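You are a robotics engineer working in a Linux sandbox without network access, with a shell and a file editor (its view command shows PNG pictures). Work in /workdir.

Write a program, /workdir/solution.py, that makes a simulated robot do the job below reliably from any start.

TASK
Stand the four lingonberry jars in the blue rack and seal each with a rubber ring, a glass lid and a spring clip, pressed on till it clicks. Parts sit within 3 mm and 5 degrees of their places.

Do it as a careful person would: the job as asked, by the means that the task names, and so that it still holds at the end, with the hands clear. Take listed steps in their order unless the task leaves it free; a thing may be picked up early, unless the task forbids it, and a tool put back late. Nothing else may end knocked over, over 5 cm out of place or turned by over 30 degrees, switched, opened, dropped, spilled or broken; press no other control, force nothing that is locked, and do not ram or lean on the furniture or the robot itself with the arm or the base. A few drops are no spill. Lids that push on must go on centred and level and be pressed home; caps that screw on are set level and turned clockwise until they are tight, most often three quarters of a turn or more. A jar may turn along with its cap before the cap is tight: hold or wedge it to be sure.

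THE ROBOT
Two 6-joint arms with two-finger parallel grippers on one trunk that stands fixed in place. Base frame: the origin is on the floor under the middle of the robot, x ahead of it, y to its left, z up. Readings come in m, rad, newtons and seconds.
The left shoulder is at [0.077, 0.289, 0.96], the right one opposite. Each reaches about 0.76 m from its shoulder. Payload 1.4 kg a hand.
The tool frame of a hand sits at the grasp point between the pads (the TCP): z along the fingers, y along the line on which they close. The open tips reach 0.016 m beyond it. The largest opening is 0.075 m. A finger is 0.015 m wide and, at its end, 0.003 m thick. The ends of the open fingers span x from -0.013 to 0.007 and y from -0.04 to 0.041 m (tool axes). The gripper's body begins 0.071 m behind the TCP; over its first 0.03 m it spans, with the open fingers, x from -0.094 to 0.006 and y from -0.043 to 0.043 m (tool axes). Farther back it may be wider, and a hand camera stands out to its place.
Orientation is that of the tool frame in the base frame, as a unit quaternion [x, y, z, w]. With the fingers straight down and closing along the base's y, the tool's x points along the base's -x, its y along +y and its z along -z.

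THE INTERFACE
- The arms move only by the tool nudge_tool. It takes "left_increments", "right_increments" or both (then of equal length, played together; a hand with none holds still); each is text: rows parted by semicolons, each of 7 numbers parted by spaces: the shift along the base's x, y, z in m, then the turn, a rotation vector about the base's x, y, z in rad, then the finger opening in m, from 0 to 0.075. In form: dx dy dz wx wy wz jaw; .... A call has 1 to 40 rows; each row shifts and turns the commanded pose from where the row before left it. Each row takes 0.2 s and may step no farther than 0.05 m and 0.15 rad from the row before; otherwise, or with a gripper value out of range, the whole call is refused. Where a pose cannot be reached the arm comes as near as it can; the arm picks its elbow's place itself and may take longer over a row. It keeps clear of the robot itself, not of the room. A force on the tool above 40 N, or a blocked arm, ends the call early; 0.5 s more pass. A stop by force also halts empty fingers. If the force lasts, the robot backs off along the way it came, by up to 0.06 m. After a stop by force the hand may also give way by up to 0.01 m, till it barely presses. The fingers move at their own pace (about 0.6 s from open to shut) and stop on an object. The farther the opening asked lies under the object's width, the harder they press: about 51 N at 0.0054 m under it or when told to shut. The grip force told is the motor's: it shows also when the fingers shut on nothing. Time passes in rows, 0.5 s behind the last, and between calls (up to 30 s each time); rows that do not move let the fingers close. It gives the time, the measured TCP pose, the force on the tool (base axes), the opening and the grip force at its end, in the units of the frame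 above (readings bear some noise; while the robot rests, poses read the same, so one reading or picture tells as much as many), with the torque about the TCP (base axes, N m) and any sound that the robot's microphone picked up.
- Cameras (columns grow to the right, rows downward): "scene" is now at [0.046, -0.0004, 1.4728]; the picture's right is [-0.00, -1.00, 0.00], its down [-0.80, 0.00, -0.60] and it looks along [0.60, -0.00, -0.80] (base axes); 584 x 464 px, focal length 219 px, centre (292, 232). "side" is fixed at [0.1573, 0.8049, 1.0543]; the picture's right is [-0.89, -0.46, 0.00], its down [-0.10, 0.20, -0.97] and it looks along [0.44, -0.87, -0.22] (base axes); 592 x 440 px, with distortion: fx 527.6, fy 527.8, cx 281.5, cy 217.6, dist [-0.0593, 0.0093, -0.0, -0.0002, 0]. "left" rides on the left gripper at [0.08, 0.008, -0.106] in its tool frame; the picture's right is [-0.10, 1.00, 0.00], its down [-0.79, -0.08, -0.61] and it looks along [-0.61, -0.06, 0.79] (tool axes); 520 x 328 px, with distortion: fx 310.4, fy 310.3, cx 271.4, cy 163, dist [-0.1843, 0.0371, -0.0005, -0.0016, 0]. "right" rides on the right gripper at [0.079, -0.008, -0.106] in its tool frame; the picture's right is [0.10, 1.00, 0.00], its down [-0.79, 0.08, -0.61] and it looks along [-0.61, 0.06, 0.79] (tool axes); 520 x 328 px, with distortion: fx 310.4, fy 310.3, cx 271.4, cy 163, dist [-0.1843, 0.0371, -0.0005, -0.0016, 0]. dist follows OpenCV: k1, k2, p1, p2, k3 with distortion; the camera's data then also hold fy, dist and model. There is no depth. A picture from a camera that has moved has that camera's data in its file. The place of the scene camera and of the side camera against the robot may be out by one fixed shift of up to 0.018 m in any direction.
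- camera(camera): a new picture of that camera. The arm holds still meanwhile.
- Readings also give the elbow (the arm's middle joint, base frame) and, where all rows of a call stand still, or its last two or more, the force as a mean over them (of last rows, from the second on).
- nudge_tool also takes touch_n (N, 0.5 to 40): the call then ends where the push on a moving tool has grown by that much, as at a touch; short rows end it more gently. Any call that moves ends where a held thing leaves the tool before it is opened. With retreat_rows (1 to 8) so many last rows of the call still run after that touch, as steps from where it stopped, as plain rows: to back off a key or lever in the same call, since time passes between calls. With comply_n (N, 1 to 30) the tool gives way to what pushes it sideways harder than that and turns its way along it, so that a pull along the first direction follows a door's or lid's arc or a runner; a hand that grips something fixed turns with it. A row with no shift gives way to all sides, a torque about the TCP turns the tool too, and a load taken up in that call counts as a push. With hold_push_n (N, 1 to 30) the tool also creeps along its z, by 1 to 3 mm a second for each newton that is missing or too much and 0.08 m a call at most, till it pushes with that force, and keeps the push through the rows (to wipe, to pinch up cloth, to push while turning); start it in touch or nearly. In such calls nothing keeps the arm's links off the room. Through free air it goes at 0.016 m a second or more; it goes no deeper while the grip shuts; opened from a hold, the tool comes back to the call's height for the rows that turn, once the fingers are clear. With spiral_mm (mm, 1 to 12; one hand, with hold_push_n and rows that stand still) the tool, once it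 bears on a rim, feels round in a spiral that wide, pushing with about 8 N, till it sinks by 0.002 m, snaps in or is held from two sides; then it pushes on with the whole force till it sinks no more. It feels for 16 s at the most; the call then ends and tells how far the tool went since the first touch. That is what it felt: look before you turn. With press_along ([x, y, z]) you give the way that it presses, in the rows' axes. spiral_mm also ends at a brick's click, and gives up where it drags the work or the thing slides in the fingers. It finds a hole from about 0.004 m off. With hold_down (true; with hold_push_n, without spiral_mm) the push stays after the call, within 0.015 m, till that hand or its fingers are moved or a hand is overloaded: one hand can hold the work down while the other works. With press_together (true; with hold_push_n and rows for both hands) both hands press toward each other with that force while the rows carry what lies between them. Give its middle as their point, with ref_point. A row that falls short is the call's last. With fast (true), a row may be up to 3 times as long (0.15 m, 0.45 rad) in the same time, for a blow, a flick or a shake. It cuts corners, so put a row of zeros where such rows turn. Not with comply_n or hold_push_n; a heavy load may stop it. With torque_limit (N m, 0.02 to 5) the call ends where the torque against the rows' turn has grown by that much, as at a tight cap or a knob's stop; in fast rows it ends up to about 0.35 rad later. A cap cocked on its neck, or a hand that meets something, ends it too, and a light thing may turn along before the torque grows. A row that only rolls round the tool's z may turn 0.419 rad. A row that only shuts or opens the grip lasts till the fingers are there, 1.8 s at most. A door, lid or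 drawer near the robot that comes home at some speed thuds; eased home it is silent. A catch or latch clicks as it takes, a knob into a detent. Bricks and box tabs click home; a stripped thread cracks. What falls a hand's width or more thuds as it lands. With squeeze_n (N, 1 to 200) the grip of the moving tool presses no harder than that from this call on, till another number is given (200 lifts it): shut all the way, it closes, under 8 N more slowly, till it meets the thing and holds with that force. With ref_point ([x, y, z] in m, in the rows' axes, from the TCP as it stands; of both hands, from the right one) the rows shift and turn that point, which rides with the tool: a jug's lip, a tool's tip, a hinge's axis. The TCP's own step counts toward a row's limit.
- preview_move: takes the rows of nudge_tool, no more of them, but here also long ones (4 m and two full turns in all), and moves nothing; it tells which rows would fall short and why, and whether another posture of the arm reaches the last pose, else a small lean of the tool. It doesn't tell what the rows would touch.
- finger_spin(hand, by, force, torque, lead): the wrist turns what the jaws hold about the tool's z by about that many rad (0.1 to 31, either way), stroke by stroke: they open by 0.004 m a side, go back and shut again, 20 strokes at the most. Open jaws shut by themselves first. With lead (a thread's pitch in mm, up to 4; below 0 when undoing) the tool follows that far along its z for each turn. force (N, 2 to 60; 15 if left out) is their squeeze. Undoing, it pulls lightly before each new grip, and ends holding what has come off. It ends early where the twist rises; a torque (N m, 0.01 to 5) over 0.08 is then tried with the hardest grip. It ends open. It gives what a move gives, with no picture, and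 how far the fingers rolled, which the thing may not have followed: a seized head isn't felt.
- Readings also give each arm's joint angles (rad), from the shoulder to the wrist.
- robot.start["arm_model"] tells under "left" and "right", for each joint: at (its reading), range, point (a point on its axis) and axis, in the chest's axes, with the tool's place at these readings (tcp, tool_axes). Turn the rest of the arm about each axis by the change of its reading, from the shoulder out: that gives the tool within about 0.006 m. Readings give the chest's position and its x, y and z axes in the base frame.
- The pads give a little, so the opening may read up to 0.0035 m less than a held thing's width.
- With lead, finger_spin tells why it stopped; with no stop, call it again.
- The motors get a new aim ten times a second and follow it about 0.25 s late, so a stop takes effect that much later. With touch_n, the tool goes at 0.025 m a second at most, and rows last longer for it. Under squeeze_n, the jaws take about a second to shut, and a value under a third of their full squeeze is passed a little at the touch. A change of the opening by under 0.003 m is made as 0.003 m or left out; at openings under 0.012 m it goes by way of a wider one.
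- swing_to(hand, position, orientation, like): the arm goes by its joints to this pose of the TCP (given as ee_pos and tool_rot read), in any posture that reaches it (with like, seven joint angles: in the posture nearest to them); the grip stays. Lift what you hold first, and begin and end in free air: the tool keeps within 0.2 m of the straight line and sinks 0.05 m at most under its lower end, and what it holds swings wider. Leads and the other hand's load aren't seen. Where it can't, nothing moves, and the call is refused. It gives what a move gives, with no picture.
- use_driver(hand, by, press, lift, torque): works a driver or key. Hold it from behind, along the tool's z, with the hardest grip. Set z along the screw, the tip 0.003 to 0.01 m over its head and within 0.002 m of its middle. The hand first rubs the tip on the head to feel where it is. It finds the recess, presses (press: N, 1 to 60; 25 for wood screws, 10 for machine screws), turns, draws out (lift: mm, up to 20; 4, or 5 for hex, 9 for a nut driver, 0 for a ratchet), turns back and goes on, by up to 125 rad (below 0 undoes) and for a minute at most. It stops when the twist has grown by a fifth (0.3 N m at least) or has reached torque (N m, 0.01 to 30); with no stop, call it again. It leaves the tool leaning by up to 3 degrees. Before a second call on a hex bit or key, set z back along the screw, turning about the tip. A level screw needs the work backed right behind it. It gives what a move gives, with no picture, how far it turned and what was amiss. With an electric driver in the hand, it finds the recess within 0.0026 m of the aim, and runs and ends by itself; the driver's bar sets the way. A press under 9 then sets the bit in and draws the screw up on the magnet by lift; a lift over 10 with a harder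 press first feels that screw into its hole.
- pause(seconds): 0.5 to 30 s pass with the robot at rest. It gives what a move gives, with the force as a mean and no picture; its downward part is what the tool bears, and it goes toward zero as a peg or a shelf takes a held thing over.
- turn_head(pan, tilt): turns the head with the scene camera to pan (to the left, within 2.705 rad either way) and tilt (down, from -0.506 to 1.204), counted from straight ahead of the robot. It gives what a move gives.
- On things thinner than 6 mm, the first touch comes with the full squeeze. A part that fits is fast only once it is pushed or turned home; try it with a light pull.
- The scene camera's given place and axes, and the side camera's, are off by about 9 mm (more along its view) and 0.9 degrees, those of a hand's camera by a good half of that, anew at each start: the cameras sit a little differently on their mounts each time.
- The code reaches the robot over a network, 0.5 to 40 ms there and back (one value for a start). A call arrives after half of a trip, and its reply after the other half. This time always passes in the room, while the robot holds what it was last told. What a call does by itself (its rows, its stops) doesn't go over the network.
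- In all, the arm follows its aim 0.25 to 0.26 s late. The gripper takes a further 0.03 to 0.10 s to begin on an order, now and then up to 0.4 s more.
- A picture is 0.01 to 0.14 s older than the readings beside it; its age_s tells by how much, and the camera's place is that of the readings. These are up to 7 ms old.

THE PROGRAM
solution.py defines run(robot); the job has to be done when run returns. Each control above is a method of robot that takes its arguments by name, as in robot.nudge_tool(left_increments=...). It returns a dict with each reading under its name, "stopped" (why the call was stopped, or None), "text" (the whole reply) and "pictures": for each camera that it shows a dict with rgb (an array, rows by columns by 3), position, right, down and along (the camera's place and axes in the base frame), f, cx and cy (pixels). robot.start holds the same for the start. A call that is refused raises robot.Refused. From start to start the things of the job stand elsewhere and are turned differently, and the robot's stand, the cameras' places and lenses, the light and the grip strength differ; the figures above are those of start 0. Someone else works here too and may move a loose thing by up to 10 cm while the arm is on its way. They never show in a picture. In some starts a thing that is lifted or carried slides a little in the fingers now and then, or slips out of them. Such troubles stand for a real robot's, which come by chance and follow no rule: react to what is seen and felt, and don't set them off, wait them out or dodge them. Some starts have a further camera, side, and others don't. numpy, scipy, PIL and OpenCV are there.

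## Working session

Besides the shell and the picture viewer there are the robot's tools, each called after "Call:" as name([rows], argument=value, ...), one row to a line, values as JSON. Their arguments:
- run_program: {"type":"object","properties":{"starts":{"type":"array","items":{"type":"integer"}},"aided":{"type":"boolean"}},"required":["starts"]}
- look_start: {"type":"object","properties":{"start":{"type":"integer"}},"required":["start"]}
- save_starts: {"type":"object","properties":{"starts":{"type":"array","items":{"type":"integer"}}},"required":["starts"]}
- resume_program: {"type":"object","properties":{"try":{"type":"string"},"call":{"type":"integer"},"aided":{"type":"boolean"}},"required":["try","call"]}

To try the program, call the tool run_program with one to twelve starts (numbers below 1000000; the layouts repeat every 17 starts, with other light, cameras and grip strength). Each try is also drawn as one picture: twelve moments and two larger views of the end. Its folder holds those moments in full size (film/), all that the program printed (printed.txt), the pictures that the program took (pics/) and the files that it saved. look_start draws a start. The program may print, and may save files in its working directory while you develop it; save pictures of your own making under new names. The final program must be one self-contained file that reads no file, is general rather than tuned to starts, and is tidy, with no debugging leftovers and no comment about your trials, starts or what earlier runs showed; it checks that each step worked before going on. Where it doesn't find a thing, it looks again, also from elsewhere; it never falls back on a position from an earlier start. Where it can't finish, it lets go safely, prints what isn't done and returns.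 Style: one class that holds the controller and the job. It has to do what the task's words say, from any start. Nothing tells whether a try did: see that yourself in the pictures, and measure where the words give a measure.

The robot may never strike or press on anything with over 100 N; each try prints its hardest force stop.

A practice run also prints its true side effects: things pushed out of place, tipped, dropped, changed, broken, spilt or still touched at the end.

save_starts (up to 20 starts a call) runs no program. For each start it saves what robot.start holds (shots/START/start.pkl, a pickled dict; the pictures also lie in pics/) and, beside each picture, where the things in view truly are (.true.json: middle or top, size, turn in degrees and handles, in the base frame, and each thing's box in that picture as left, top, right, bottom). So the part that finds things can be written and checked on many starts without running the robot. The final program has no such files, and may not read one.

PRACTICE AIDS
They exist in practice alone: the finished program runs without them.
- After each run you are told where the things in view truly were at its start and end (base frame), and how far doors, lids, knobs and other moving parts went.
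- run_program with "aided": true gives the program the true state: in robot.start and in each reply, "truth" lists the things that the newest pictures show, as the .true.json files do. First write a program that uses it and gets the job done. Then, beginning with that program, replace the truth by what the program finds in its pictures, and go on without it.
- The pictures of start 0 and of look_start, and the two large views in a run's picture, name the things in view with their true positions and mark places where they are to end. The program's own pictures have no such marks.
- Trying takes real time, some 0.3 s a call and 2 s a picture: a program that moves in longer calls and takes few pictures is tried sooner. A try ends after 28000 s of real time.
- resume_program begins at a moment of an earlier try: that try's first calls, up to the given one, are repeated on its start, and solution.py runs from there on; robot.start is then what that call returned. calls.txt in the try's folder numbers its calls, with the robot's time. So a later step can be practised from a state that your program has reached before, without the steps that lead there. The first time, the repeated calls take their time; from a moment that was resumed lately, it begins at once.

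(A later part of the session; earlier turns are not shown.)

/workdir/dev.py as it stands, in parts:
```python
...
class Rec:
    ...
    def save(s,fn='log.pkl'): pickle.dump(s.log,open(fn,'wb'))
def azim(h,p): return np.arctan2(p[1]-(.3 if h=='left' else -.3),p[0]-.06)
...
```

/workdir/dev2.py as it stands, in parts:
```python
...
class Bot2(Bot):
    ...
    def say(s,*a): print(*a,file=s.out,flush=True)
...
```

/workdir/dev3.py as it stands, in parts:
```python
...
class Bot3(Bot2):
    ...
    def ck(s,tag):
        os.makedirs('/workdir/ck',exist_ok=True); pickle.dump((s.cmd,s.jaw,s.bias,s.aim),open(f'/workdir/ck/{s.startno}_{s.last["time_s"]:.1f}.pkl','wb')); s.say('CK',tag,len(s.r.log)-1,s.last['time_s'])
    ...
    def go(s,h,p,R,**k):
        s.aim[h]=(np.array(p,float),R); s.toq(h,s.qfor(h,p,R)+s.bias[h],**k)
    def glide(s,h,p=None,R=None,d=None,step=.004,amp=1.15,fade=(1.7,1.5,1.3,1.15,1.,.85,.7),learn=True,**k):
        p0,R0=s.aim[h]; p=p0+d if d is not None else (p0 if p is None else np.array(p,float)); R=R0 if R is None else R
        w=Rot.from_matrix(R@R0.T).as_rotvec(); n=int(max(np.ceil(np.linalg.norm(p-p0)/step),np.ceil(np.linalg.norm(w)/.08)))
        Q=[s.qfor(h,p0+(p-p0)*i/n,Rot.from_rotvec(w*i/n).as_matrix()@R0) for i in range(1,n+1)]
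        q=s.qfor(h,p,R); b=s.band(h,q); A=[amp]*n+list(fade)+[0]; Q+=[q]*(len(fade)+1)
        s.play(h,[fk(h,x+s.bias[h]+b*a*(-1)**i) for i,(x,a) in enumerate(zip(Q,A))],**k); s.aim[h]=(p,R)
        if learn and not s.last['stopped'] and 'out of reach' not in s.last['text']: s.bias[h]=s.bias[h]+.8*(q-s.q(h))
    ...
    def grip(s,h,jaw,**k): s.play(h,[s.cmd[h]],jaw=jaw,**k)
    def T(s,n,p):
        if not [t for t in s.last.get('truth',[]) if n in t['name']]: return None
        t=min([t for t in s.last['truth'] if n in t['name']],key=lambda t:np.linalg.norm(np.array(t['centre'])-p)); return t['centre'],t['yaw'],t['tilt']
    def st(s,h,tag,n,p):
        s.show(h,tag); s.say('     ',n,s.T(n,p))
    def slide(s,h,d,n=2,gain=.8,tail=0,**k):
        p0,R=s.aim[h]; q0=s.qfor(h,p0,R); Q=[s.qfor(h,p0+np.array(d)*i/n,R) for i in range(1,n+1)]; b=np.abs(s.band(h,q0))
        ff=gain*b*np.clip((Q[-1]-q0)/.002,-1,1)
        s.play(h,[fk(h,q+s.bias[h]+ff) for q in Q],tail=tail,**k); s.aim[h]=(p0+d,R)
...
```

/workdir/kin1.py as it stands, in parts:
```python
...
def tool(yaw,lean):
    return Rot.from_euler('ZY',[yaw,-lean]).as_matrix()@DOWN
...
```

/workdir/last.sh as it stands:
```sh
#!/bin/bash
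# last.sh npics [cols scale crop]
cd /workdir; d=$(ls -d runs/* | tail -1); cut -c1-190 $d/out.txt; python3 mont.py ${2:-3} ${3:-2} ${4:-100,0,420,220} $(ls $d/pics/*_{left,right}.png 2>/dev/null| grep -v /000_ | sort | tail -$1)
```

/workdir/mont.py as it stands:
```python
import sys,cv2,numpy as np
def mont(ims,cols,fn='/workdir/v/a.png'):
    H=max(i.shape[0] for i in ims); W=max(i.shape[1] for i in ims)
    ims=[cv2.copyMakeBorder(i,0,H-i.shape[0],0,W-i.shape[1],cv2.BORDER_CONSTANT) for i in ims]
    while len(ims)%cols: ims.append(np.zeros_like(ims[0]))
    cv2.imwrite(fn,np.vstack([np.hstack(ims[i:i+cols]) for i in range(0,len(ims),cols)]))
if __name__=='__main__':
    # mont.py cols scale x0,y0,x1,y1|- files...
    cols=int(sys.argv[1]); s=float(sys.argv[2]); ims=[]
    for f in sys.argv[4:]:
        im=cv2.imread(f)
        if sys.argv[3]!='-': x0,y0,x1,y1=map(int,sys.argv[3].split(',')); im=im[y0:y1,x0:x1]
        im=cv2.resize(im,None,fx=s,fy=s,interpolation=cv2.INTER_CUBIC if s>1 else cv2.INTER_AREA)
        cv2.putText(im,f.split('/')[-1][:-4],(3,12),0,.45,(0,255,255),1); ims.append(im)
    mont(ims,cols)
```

View /workdir/v/a.png

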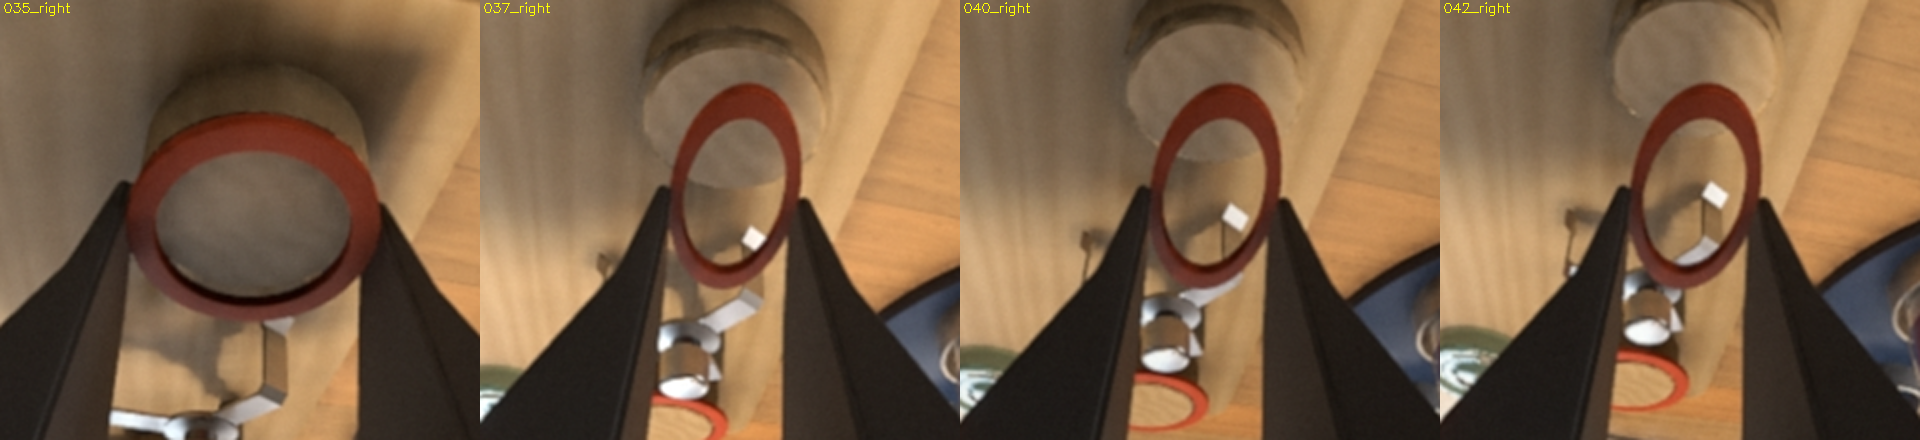

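```bash
cd /workdir; tail -3 runs/023_start0/calls.txt; cat > solution.py <<'E'
import sys; sys.path.insert(0,'/workdir')
from dev3 import *
Z=np.array([0,0,1.])
def run(robot):
    rec=Rec(robot); b=Bot3(rec,0); h='right'
    try:
        well=np.array([.4665,-.121,0]); le=.2; b.cam('scene')
        R=tool(azim(h,well),le); g=R@np.array([.002,0,.015]); top=np.r_[well[:2],.8205]
        b.slide(h,Z*.04); b.go(h,top-g+Z*.04,R); b.glide(h,top-g+Z*.008,step=.015); b.glide(h); b.st(h,'hover','ring',top); b.say(b.T('jar',top))
        e=np.array(b.T('jar',top)[0])-b.T('ring',top)[0]; e[2]=0; b.glide(h,d=e-Z*.004); b.st(h,'hover','ring',top); b.cam(h); b.cam('left')
        b.ck('ring above')
        b.grip(h,.05); b.st(h,'50','ring',top); b.cam(h); b.cam('left')
        b.grip(h,.075); b.st(h,'75','ring',top); b.cam(h); b.cam('left')
        b.ck('ring off')
    finally: rec.save()
E
```

```text
31 46.7 s camera
32 48.8 s nudge_tool
33 48.8 s camera
```

Call:
resume_program(try="023_start0", call=33, aided=true)

```text
start 0: the program ran to its end; ended at 61 s after 14 calls; force stops 0; side effects: none; picture: runs/024_start0/film.png
truly, at the start (base frame, m): preserving rack middle [0.513, -0.068, 0.759], turned -87.0 degrees; lingonberry jar middle [0.678, 0.33, 0.768], turned 80.0 degrees; rubber ring middle [0.56, 0.13, 0.767], turned -90.0 degrees; glass lid middle [0.64, 0.208, 0.746], turned -118.0 degrees; lingonberry jar middle [0.636, -0.449, 0.776], turned 135.0 degrees; rubber ring middle [0.551, -0.249, 0.767], turned -87.0 degrees; glass lid middle [0.578, -0.322, 0.756], turned 74.0 degrees; lingonberry jar middle [0.392, 0.347, 0.786], turned -90.0 degrees; rubber ring middle [0.39, 0.13, 0.767], turned -90.0 degrees; glass lid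 middle [0.475, 0.33, 0.756], turned -90.0 degrees; lingonberry jar middle [0.393, -0.459, 0.786], turned -87.0 degrees; rubber ring middle [0.381, -0.259, 0.767], turned -87.0 degrees; glass lid middle [0.478, -0.454, 0.756], turned -87.0 degrees; spring clip middle [0.468, 0.217, 0.772], turned 122.0 degrees; spring clip middle [0.472, -0.251, 0.772], turned -62.0 degrees; spring clip middle [0.359, 0.205, 0.77], turned -115.0 degrees
truly, at the end (base frame, m): preserving rack middle [0.513, -0.068, 0.759], turned -87.0 degrees; lingonberry jar middle [0.678, 0.33, 0.768], turned 80.0 degrees; rubber ring middle [0.56, 0.13, 0.767], turned -90.0 degrees; glass lid middle [0.64, 0.208, 0.746], turned -118.0 degrees; lingonberry jar middle [0.636, -0.449, 0.776], turned 135.0 degrees; rubber ring middle [0.551, -0.249, 0.767], turned -87.0 degrees; glass lid middle [0.578, -0.322, 0.756], turned 74.0 degrees; lingonberry jar middle [0.392, 0.347, 0.786], turned -90.0 degrees; rubber ring middle [0.39, 0.13, 0.767], turned -90.0 degrees; glass lid middle [0.475, 0.33, 0.756], turned -90.0 degrees; lingonberry jar middle [0.467, -0.121, 0.784], turned -37.0 degrees; rubber ring middle [0.467, -0.123, 0.818], turned -71.0 degrees; glass lid middle [0.478, -0.454, 0.756], turned -87.0 degrees; spring clip middle [0.468, 0.217, 0.772], turned 122.0 degrees; spring clip middle [0.472, -0.251, 0.772], turned -62.0 degrees; spring clip middle [0.359, 0.205, 0.77], turned -115.0 degrees
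```

```bash
/workdir/last.sh 6 3 2.6 150,20,390,220
```

```text
hover 56.1 [ 0.466  -0.12    0.8455] [ 23.8 -11.8  -0. ] err [0.4 1.4 1.9] F [6.3, 1.9, 0.5] w 0.0254 49.9  
      ring ([0.467, -0.121, 0.83], -72.0, 0)
([0.467, -0.121, 0.784], -37.0, 0)
hover 58.7 [ 0.4667 -0.1224  0.8401] [ 23.6 -11.5   0.1] err [ 1.2 -1.   0.5] F [-6.2, -2.5, -0.3] w 0.0254 50.0  
      ring ([0.467, -0.122, 0.825], -72.0, 1)
CK ring above 8 58.7
50 59.6 [ 0.4669 -0.1223  0.8407] [ 23.7 -11.6  -0. ] err [ 1.3 -0.9  1.1] F [1.0, 0.4, 0.6] w 0.0505 0.0  
      ring ([0.467, -0.123, 0.819], -71.0, 11)
75 60.6 [ 0.4665 -0.1217  0.8402] [ 23.7 -11.5   0. ] err [ 1.  -0.3  0.6] F [-0.2, -0.1, 0.0] w 0.0751 0.0  
      ring ([0.467, -0.123, 0.818], -71.0, 10)
CK ring off 14 60.6
```

View /workdir/v/a.png

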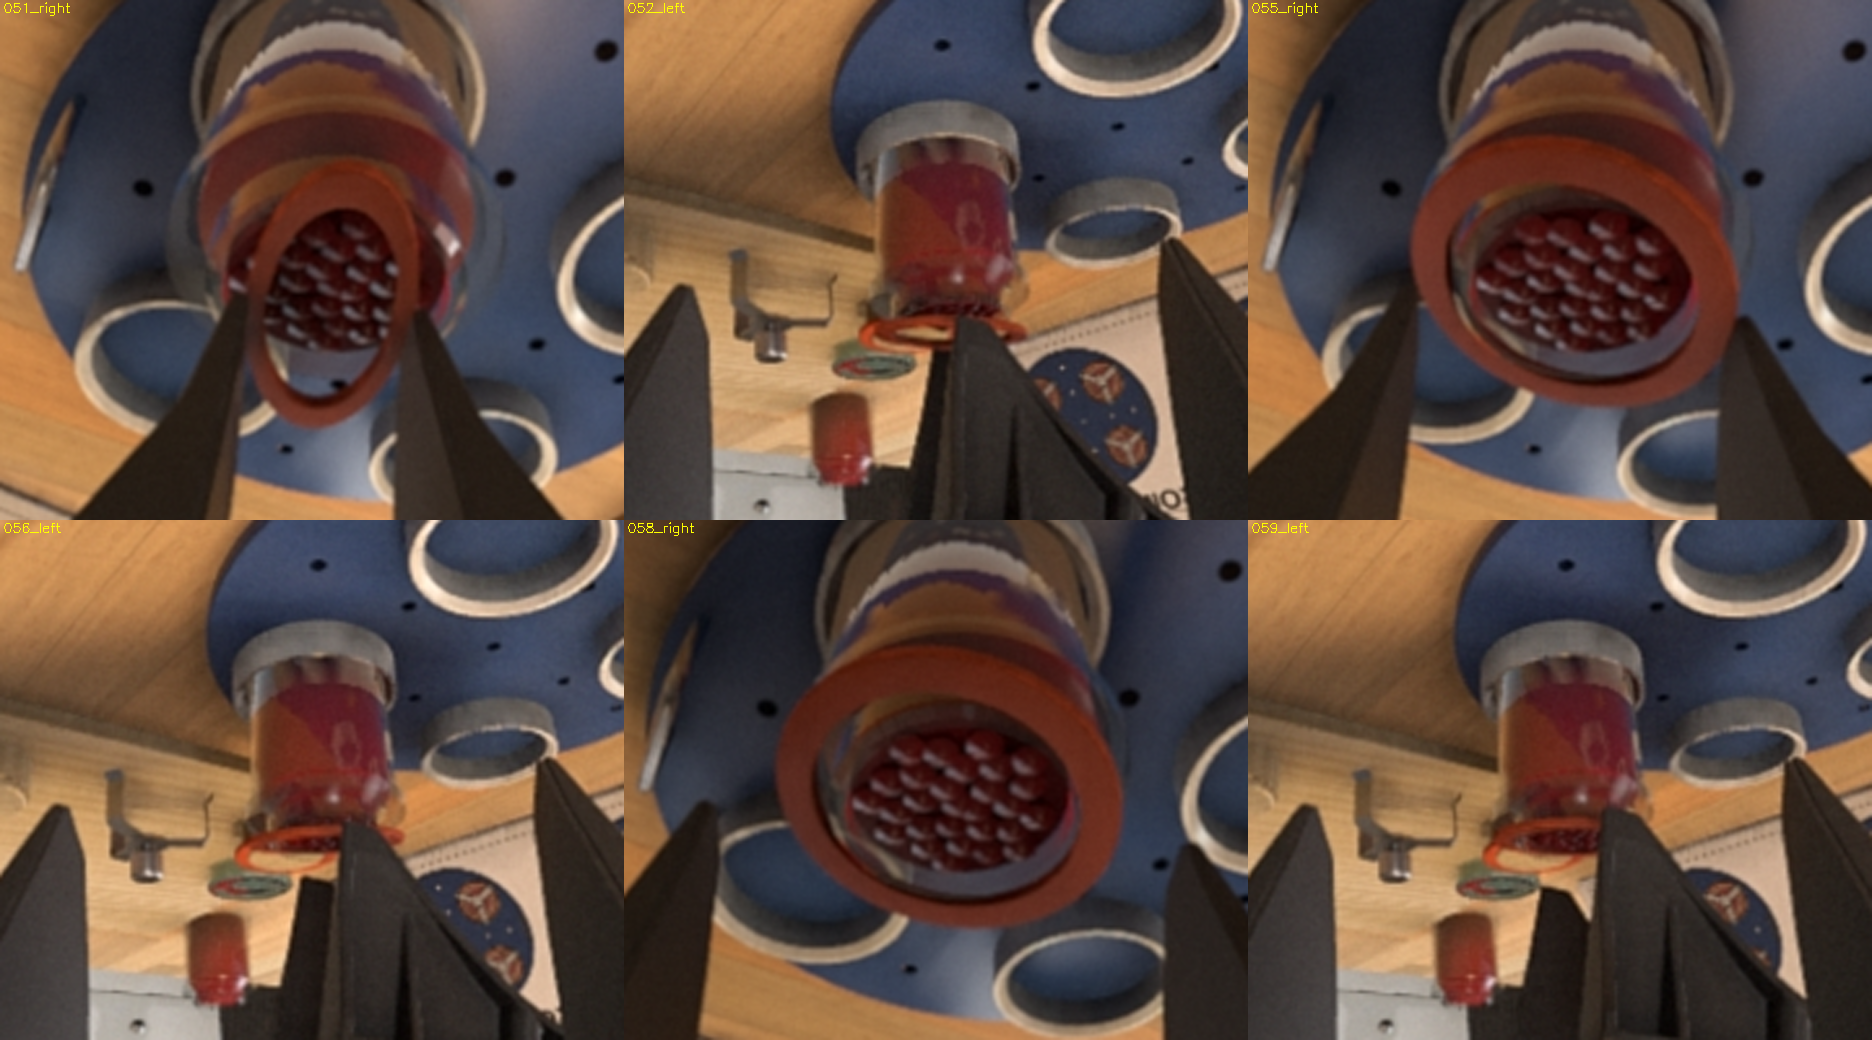

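```bash
cd /workdir && tail -2 runs/024_start0/calls.txt; cat > solution.py <<'E'
import sys; sys.path.insert(0,'/workdir')
from dev3 import *
Z=np.array([0,0,1.])
def run(robot):
    rec=Rec(robot); b=Bot3(rec,0); h='right'
    try:
        well=np.array([.4665,-.121,0]); le=.2; b.cam('scene'); top=np.r_[well[:2],.8205]
        b.glide(h,d=-Z*.018); b.st(h,'around','ring',top)
        b.grip(h,.05,squeeze_n=10,tail=2); b.st(h,'pinch','ring',top); b.cam(h)
        b.grip(h,.075); b.st(h,'open','ring',top); b.say(b.T('jar',top)); b.cam(h); b.cam('left')
        b.slide(h,Z*.05)
        lid=np.array([.478,-.454,.7565]); R=tool(azim(h,lid),le); g=R@np.array([.003,0,.0135])
        b.go(h,lid-g+Z*.1,R); b.glide(h,lid-g+Z*.02,step=.015); b.cam(h); b.glide(h,lid-g); b.grip(h,0,squeeze_n=20); b.st(h,'lid','lid',lid); b.cam(h)
        b.slide(h,Z*.1,n=4); b.st(h,'lid','lid',lid)
        R=tool(azim(h,well),le); g=R@np.array([.003,0,.0135]); c=top+Z*.0065
        b.go(h,c-g+Z*.04,R); b.glide(h,c-g+Z*.008,step=.015); b.glide(h); b.st(h,'hover','lid',top)
        e=np.array(b.T('jar',top)[0])-b.T('lid',top)[0]; e[2]=0; b.glide(h,d=e-Z*.004); b.st(h,'hover','lid',top); b.cam(h); b.cam('left')
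        b.ck('lid above')
        for i in range(4): b.glide(h,d=-Z*.003,learn=False); b.st(h,'down','lid',top)
        b.grip(h,.075); b.st(h,'open','lid',top); b.cam(h); b.cam('left'); b.slide(h,Z*.05); b.cam(h)
        clip=np.array([.472,-.251,.795]); R=tool(azim(h,clip),le); g=R@np.array([.001,0,.004])
        b.go(h,clip-g+Z*.08,R); b.glide(h,clip-g+Z*.02,step=.015); b.cam(h); b.glide(h,clip-g); b.grip(h,0,squeeze_n=200); b.st(h,'clip','clip',clip); b.cam(h)
        b.slide(h,Z*.12,n=4); b.st(h,'clip','clip',clip)
        R=tool(azim(h,well),le); g=R@np.array([.001,0,.004]); c=top+Z*.05
        b.go(h,c-g+Z*.04,R); b.glide(h,c-g+Z*.012,step=.015); b.glide(h); b.st(h,'hover','clip',top); b.cam(h); b.cam('left')
        b.ck('clip above')
    finally: rec.save()
E
```

```text
46 60.6 s camera
47 60.6 s camera
```

Call:
resume_program(try="024_start0", call=47, aided=true)

```text
start 0: the program ran to its end; ended at 117 s after 42 calls; force stops 0; side effects: none; picture: runs/025_start0/film.png
truly, at the start (base frame, m): preserving rack middle [0.513, -0.068, 0.759], turned -87.0 degrees; lingonberry jar middle [0.678, 0.33, 0.768], turned 80.0 degrees; rubber ring middle [0.56, 0.13, 0.767], turned -90.0 degrees; glass lid middle [0.64, 0.208, 0.746], turned -118.0 degrees; lingonberry jar middle [0.636, -0.449, 0.776], turned 135.0 degrees; rubber ring middle [0.551, -0.249, 0.767], turned -87.0 degrees; glass lid middle [0.578, -0.322, 0.756], turned 74.0 degrees; lingonberry jar middle [0.392, 0.347, 0.786], turned -90.0 degrees; rubber ring middle [0.39, 0.13, 0.767], turned -90.0 degrees; glass lid middle [0.475, 0.33, 0.756], turned -90.0 degrees; lingonberry jar middle [0.393, -0.459, 0.786], turned -87.0 degrees; rubber ring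 middle [0.381, -0.259, 0.767], turned -87.0 degrees; glass lid middle [0.478, -0.454, 0.756], turned -87.0 degrees; spring clip middle [0.468, 0.217, 0.772], turned 122.0 degrees; spring clip middle [0.472, -0.251, 0.772], turned -62.0 degrees; spring clip middle [0.359, 0.205, 0.77], turned -115.0 degrees
truly, at the end (base frame, m): preserving rack middle [0.513, -0.068, 0.759], turned -87.0 degrees; lingonberry jar middle [0.678, 0.33, 0.768], turned 80.0 degrees; rubber ring middle [0.56, 0.13, 0.767], turned -90.0 degrees; glass lid middle [0.64, 0.208, 0.746], turned -118.0 degrees; lingonberry jar middle [0.636, -0.449, 0.776], turned 135.0 degrees; rubber ring middle [0.551, -0.249, 0.767], turned -87.0 degrees; glass lid middle [0.578, -0.322, 0.756], turned 74.0 degrees; lingonberry jar middle [0.392, 0.347, 0.786], turned -90.0 degrees; rubber ring middle [0.39, 0.13, 0.767], turned -90.0 degrees; glass lid middle [0.475, 0.33, 0.756], turned -90.0 degrees; lingonberry jar middle [0.467, -0.121, 0.784], turned -38.0 degrees; rubber ring middle [0.467, -0.121, 0.813], turned -73.0 degrees; glass lid middle [0.468, -0.121, 0.821], turned -43.0 degrees; spring clip middle [0.468, 0.217, 0.772], turned 122.0 degrees; spring clip middle [0.441, -0.246, 0.772], turned -11.0 degrees; spring clip middle [0.359, 0.205, 0.77], turned -115.0 degrees
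```

```bash
/workdir/last.sh 14 5 1.6 150,0,390,220
```

```text
around 63.8 [ 0.4647 -0.1231  0.8196] [ 23.7 -11.3  -0.1] err [-0.8 -1.7 -2. ] F [4.4, 2.2, 1.2] w 0.0751 0.0  
      ring ([0.467, -0.122, 0.818], -71.0, 9)
pinch 66.1 [ 0.4637 -0.1222  0.82  ] [ 23.8 -11.1  -0. ] err [-1.9 -0.8 -1.6] F [1.4, 0.9, 0.0] w 0.057 13.8  
      ring ([0.467, -0.121, 0.814], -72.0, 0)
open 67.0 [ 0.4638 -0.1224  0.82  ] [ 23.8 -11.1  -0.1] err [-1.8 -1.  -1.6] F [0.3, 0.5, 0.4] w 0.0751 0.1  
      ring ([0.467, -0.121, 0.813], -72.0, 0)
([0.467, -0.121, 0.784], -38.0, 0)
lid 78.7 [ 0.4769 -0.453   0.7703] [-20.1 -11.3   0.1] err [-1.4  1.  -0. ] F [-1.9, 0.8, -0.3] w 0.0551 17.6  
      lid ([0.479, -0.451, 0.757], -87.0, 0)
lid 80.0 [ 0.4774 -0.4533  0.8667] [-20.1 -11.2   0.1] err [-0.8  0.8 -3.7] F [2.3, -1.6, -2.2] w 0.0551 18.0  
      lid ([0.479, -0.451, 0.852], -87.0, 0)
hover 87.2 [ 0.4656 -0.1199  0.8475] [ 23.8 -11.1   0.2] err [-1.1  1.  -1.3] F [-2.0, -1.8, -1.0] w 0.0551 18.0  
      lid ([0.467, -0.12, 0.834], -43.0, 0)
hover 89.7 [ 0.4666 -0.123   0.8445] [ 24.  -11.3  -0.1] err [-0.1 -1.1 -0.3] F [-5.0, -2.0, -2.4] w 0.0551 17.5  
      lid ([0.468, -0.122, 0.831], -43.0, 1)
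CK lid above 21 89.7
down 92.1 [ 0.4681 -0.1215  0.8429] [ 23.9 -11.8  -0.1] err [1.4 0.4 1.1] F [3.5, 1.5, -0.2] w 0.0551 18.2  
      lid ([0.47, -0.121, 0.83], -43.0, 1)
down 94.4 [ 0.466  -0.122   0.8382] [ 23.8 -11.3  -0. ] err [-0.7 -0.1 -0.6] F [-0.8, -0.5, -1.3] w 0.0551 17.9  
      lid ([0.468, -0.122, 0.825], -43.0, 0)
down 96.7 [ 0.4657 -0.1211  0.8362] [ 23.7 -11.7   0. ] err [-1.   0.8  0.4] F [0.8, 2.0, 0.3] w 0.0551 17.9  
      lid ([0.468, -0.121, 0.823], -43.0, 1)
down 99.1 [ 0.4663 -0.1223  0.8347] [ 23.7 -11.4   0.2] err [-0.5 -0.4  1.9] F [-3.6, -0.2, -0.7] w 0.0551 18.4  
      lid ([0.468, -0.121, 0.822], -43.0, 0)
open 100.0 [ 0.4673 -0.1211  0.8357] [ 23.8 -11.7   0.1] err [0.6 0.8 2.9] F [-4.4, -2.3, -0.1] w 0.0751 0.1  
      lid ([0.468, -0.121, 0.821], -43.0, 0)
clip 109.7 [ 0.4725 -0.2511  0.7996] [  6.6 -11.7  -0. ] err [ 0.3 -0.1  0.5] F [-1.7, -0.9, -0.8] w 0.0 39.4  
      clip ([0.441, -0.246, 0.772], -11.0, 0)
clip 111.0 [ 0.4724 -0.25    0.9188] [  6.7 -11.7   0.1] err [ 0.2  0.9 -0.3] F [-0.3, 0.0, -3.6] w 0.0 39.6  
      clip ([0.441, -0.246, 0.772], -11.0, 0)
hover 117.0 [ 0.4666 -0.1202  0.8863] [ 23.6 -11.6  -0.1] err [-0.   0.8 -0.3] F [1.3, 2.0, -0.8] w 0.0 38.8  
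      clip ([0.441, -0.246, 0.772], -11.0, 0)
CK clip above 42 117.0
```

View /workdir/v/a.png

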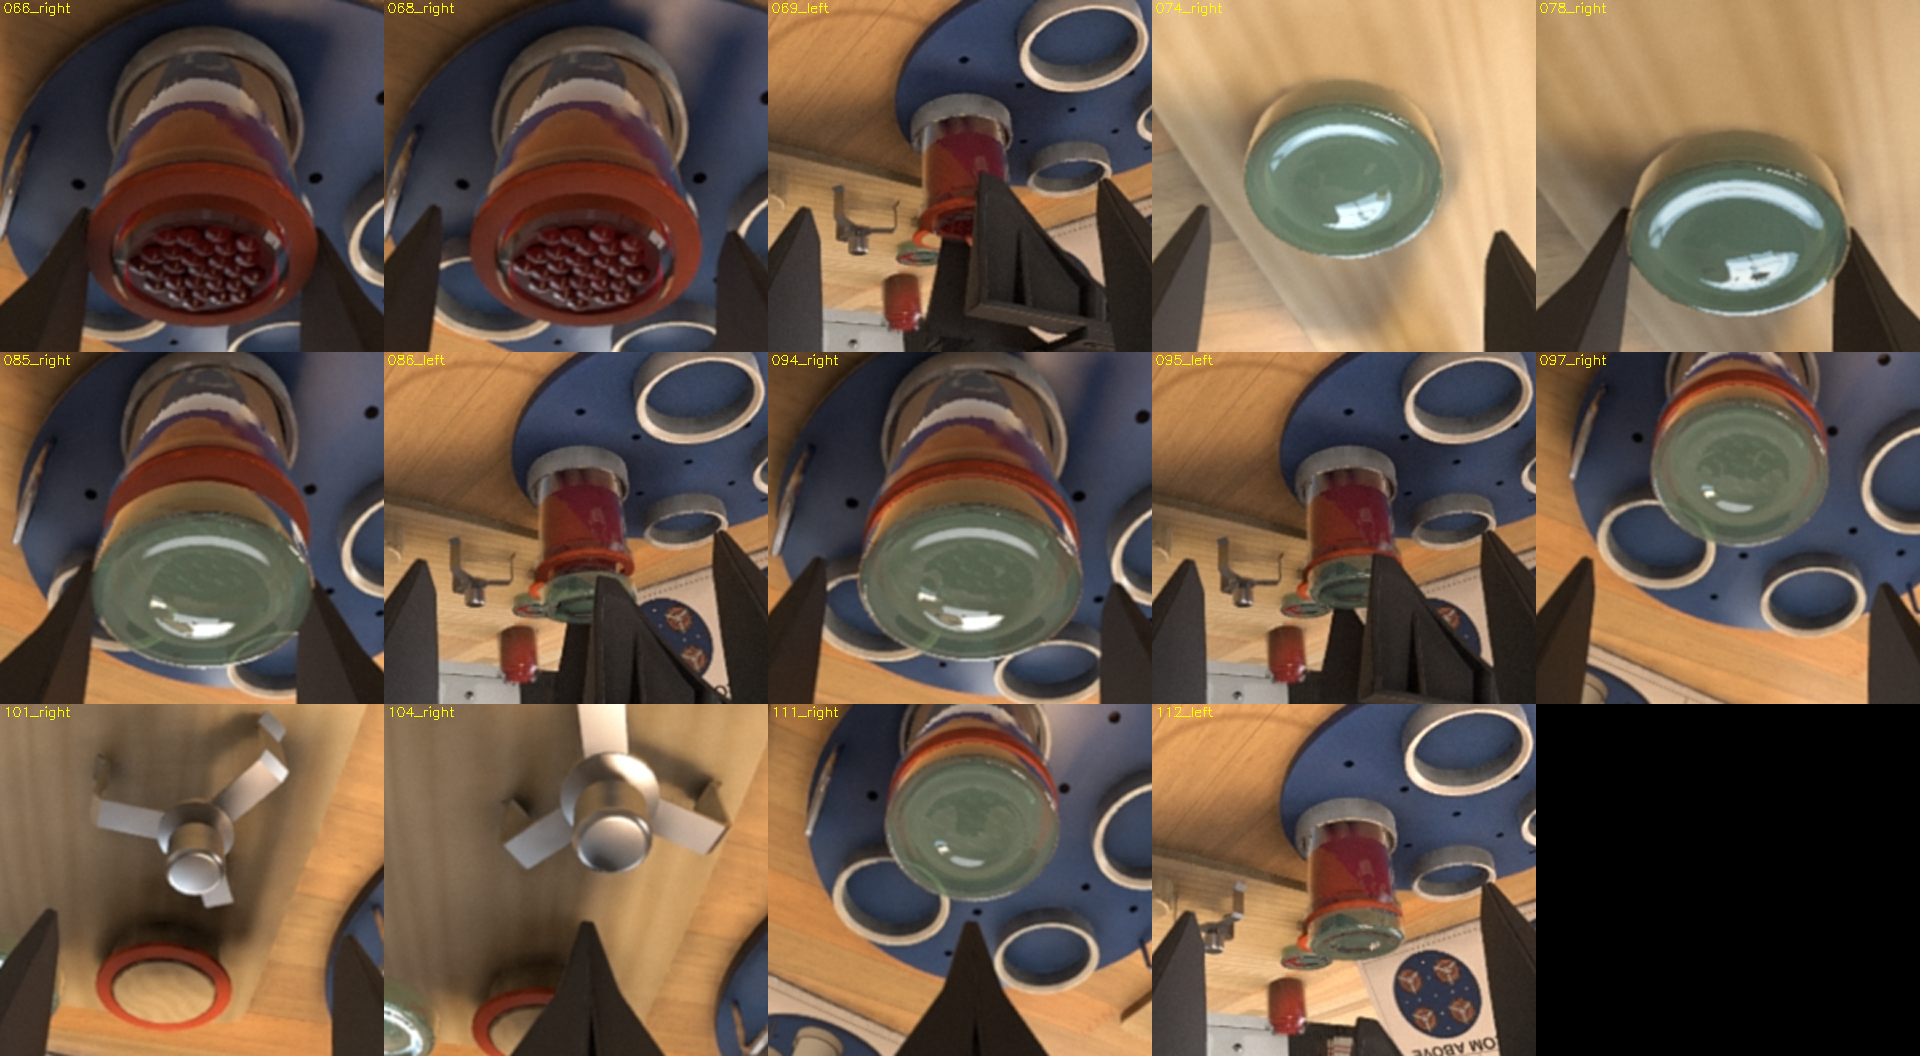

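```bash
cd /workdir; tail -1 runs/025_start0/calls.txt; cat > solution.py <<'E'
import sys; sys.path.insert(0,'/workdir')
from dev3 import *
Z=np.array([0,0,1.])
def run(robot):
    rec=Rec(robot); b=Bot3(rec,0); h='right'
    try:
        well=np.array([.467,-.121,0]); le=.2; b.cam('scene'); top=np.r_[well[:2],.8205]; b.grip(h,.045)
        def axis(p):
            c,y,t=b.T('clip',p); y=np.radians(y); return np.array(c)-.0063*np.array([-np.sin(y),np.cos(y),0])
        clip=axis(np.array([.44,-.25,.77])); clip[2]=.795; R=tool(azim(h,clip),le); g=R@np.array([.0,0,.002])
        b.go(h,clip-g+Z*.08,R); b.glide(h,clip-g+Z*.02,step=.015); b.cam(h); b.glide(h,clip-g); b.grip(h,0,squeeze_n=15); b.grip(h,0,squeeze_n=200); b.st(h,'clip','clip',clip); b.cam(h)
        b.slide(h,Z*.12,n=4); b.st(h,'clip','clip',clip)
        R=tool(azim(h,well),le); g=R@np.array([.0,0,.002]); c=top+Z*.052
        b.go(h,c-g+Z*.04,R); b.glide(h,c-g+Z*.012,step=.015); b.glide(h); b.st(h,'hover','clip',top)
        e=np.array(b.T('jar',top)[0])-axis(top); e[2]=0; b.glide(h,d=e-Z*.004); b.st(h,'hover','clip',top); b.say(axis(top)); b.cam(h); b.cam('left')
        b.ck('clip above')
        for i in range(14):
            b.glide(h,d=-Z*.004,learn=False,fade=(1,.8)); b.st(h,'down','clip',top)
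            if i%3==2: b.cam(h); b.cam('left')
            if b.last['stopped'] or 'click' in b.last['text']: break
        b.cam(h); b.cam('left'); b.ck('pressed')
    finally: rec.save()
E
```

```text
89 117.0 s camera
```

Call:
resume_program(try="025_start0", call=89, aided=true)

```text
start 0: the program ran to its end; ended at 162 s after 40 calls; force stops 0; side effects: preserve clip1 is still touched; picture: runs/026_start0/film.png
truly, at the start (base frame, m): preserving rack middle [0.513, -0.068, 0.759], turned -87.0 degrees; lingonberry jar middle [0.678, 0.33, 0.768], turned 80.0 degrees; rubber ring middle [0.56, 0.13, 0.767], turned -90.0 degrees; glass lid middle [0.64, 0.208, 0.746], turned -118.0 degrees; lingonberry jar middle [0.636, -0.449, 0.776], turned 135.0 degrees; rubber ring middle [0.551, -0.249, 0.767], turned -87.0 degrees; glass lid middle [0.578, -0.322, 0.756], turned 74.0 degrees; lingonberry jar middle [0.392, 0.347, 0.786], turned -90.0 degrees; rubber ring middle [0.39, 0.13, 0.767], turned -90.0 degrees; glass lid middle [0.475, 0.33, 0.756], turned -90.0 degrees; lingonberry jar middle [0.393, -0.459, 0.786], turned -87.0 degrees; rubber ring middle [0.381, -0.259, 0.767], turned -87.0 degrees; glass lid middle [0.478, -0.454, 0.756], turned -87.0 degrees; spring clip middle [0.468, 0.217, 0.772], turned 122.0 degrees; spring clip middle [0.472, -0.251, 0.772], turned -62.0 degrees; spring clip middle [0.359, 0.205, 0.77], turned -115.0 degrees
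truly, at the end (base frame, m): preserving rack middle [0.513, -0.068, 0.759], turned -87.0 degrees; lingonberry jar middle [0.678, 0.33, 0.768], turned 80.0 degrees; rubber ring middle [0.56, 0.13, 0.767], turned -90.0 degrees; glass lid middle [0.64, 0.208, 0.746], turned -118.0 degrees; lingonberry jar middle [0.636, -0.449, 0.776], turned 135.0 degrees; rubber ring middle [0.551, -0.249, 0.768], turned -87.0 degrees; glass lid middle [0.578, -0.322, 0.756], turned 74.0 degrees; lingonberry jar middle [0.392, 0.347, 0.786], turned -90.0 degrees; rubber ring middle [0.39, 0.13, 0.767], turned -90.0 degrees; glass lid middle [0.475, 0.33, 0.756], turned -90.0 degrees; lingonberry jar middle [0.467, -0.121, 0.784], turned -38.0 degrees; rubber ring middle [0.467, -0.121, 0.813], turned -73.0 degrees; glass lid middle [0.468, -0.121, 0.821], turned -43.0 degrees; spring clip middle [0.468, 0.217, 0.772], turned 122.0 degrees; spring clip middle [0.466, -0.114, 0.827], turned 6.0 degrees; spring clip middle [0.359, 0.205, 0.77], turned -115.0 degrees
```

```bash
/workdir/last.sh 14 5 1.6 150,0,390,220
```

```text
clip 129.7 [ 0.4382 -0.2523  0.7961] [  7.1 -11.4  -0.1] err [-1.2 -0.  -0.9] F [-1.5, -0.4, -0.2] w 0.0143 47.7  
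      clip ([0.441, -0.244, 0.773], -11.0, 0)
clip 131.1 [ 0.4406 -0.2523  0.9162] [  7.1 -11.4  -0. ] err [ 1.2 -0.1 -0.8] F [-0.1, 0.4, -2.9] w 0.0143 47.5  
      clip ([0.443, -0.244, 0.893], -11.0, 0)
hover 137.2 [ 0.4662 -0.1201  0.8856] [ 23.8 -11.4  -0. ] err [-0.4  1.  -0.9] F [8.1, 2.3, 0.8] w 0.0143 48.0  
      clip ([0.467, -0.115, 0.862], 6.0, 0)
hover 139.8 [ 0.4655 -0.1203  0.8832] [ 23.9 -11.5  -0. ] err [-0.5  0.6  0.7] F [-1.8, -1.1, -1.0] w 0.0143 48.2  
      clip ([0.466, -0.113, 0.86], 6.0, 0)
[ 0.4667 -0.1193  0.86  ]
CK clip above 16 139.8
down 141.3 [ 0.4659 -0.1205  0.8792] [ 24.  -11.4  -0.1] err [-0.1  0.4  0.8] F [-1.6, -0.5, -1.1] w 0.0143 48.2  
      clip ([0.466, -0.113, 0.856], 6.0, 0)
down 142.8 [ 0.4651 -0.1206  0.8747] [ 23.8 -11.4  -0. ] err [-0.8  0.3  0.2] F [-4.3, -2.2, -0.6] w 0.0143 47.8  
      clip ([0.466, -0.113, 0.851], 6.0, 0)
down 144.4 [ 0.4652 -0.1212  0.8708] [ 23.9 -11.4   0. ] err [-0.8 -0.3  0.3] F [-3.7, -0.8, -0.6] w 0.0143 47.2  
      clip ([0.465, -0.113, 0.847], 6.0, 0)
down 145.9 [ 0.4656 -0.1201  0.8678] [ 24.1 -11.5   0.1] err [-0.4  0.8  1.3] F [-7.6, -3.6, -1.2] w 0.0143 47.6  
      clip ([0.466, -0.113, 0.844], 6.0, 0)
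down 147.5 [ 0.466  -0.1201  0.8639] [ 23.9 -11.7   0. ] err [0.  0.8 1.4] F [0.7, 1.3, 1.8] w 0.0143 47.8  
      clip ([0.467, -0.113, 0.84], 6.0, 1)
down 149.0 [ 0.4658 -0.1204  0.8598] [ 23.9 -11.6   0.2] err [-0.2  0.5  1.4] F [-2.5, -0.6, -0.4] w 0.0143 47.6  
      clip ([0.466, -0.113, 0.836], 6.0, 1)
down 150.6 [ 0.4665 -0.1208  0.8575] [ 23.8 -11.7   0.2] err [0.5 0.1 3.1] F [-0.6, 0.4, 0.9] w 0.0143 47.5  
      clip ([0.467, -0.113, 0.834], 6.0, 1)
down 152.1 [ 0.4653 -0.1213  0.8516] [ 23.9 -11.4   0. ] err [-0.7 -0.4  1.1] F [3.2, 1.2, 1.7] w 0.0143 47.1  
      clip ([0.466, -0.115, 0.828], 6.0, 0)
down 153.6 [ 0.4658 -0.1213  0.8508] [ 23.7 -11.4  -0. ] err [-0.2 -0.4  4.3] F [7.8, 2.5, 2.9] w 0.0143 47.3  
      clip ([0.466, -0.115, 0.827], 6.0, 0)
down 155.2 [ 0.4651 -0.1214  0.8499] [ 23.7 -11.7   0.1] err [-0.9 -0.5  7.5] F [1.0, 0.4, 3.0] w 0.0143 47.8  
      clip ([0.466, -0.115, 0.827], 6.0, 0)
down 156.7 [ 0.4656 -0.1217  0.8499] [ 23.6 -11.7   0.1] err [-0.4 -0.8 11.4] F [1.0, 0.5, 4.6] w 0.0143 47.6  
      clip ([0.466, -0.115, 0.827], 6.0, 0)
down 158.4 [ 0.4659 -0.122   0.8497] [ 23.6 -11.9   0.1] err [-0.1 -1.1 15.3] F [6.3, 2.8, 6.6] w 0.0143 47.9  
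      clip ([0.466, -0.115, 0.827], 6.0, 0)
down 160.0 [ 0.4659 -0.1219  0.8492] [ 23.7 -12.2   0. ] err [-0.  -1.  18.8] F [-4.8, -1.8, 6.7] w 0.0143 47.3  
      clip ([0.466, -0.115, 0.827], 6.0, 0)
down 161.5 [ 0.4659 -0.1219  0.8488] [ 23.7 -12.4   0. ] err [-0.1 -1.  22.4] F [-4.5, -2.1, 8.3] w 0.0143 47.3  
      clip ([0.466, -0.114, 0.827], 6.0, 0)
CK pressed 40 161.5
```

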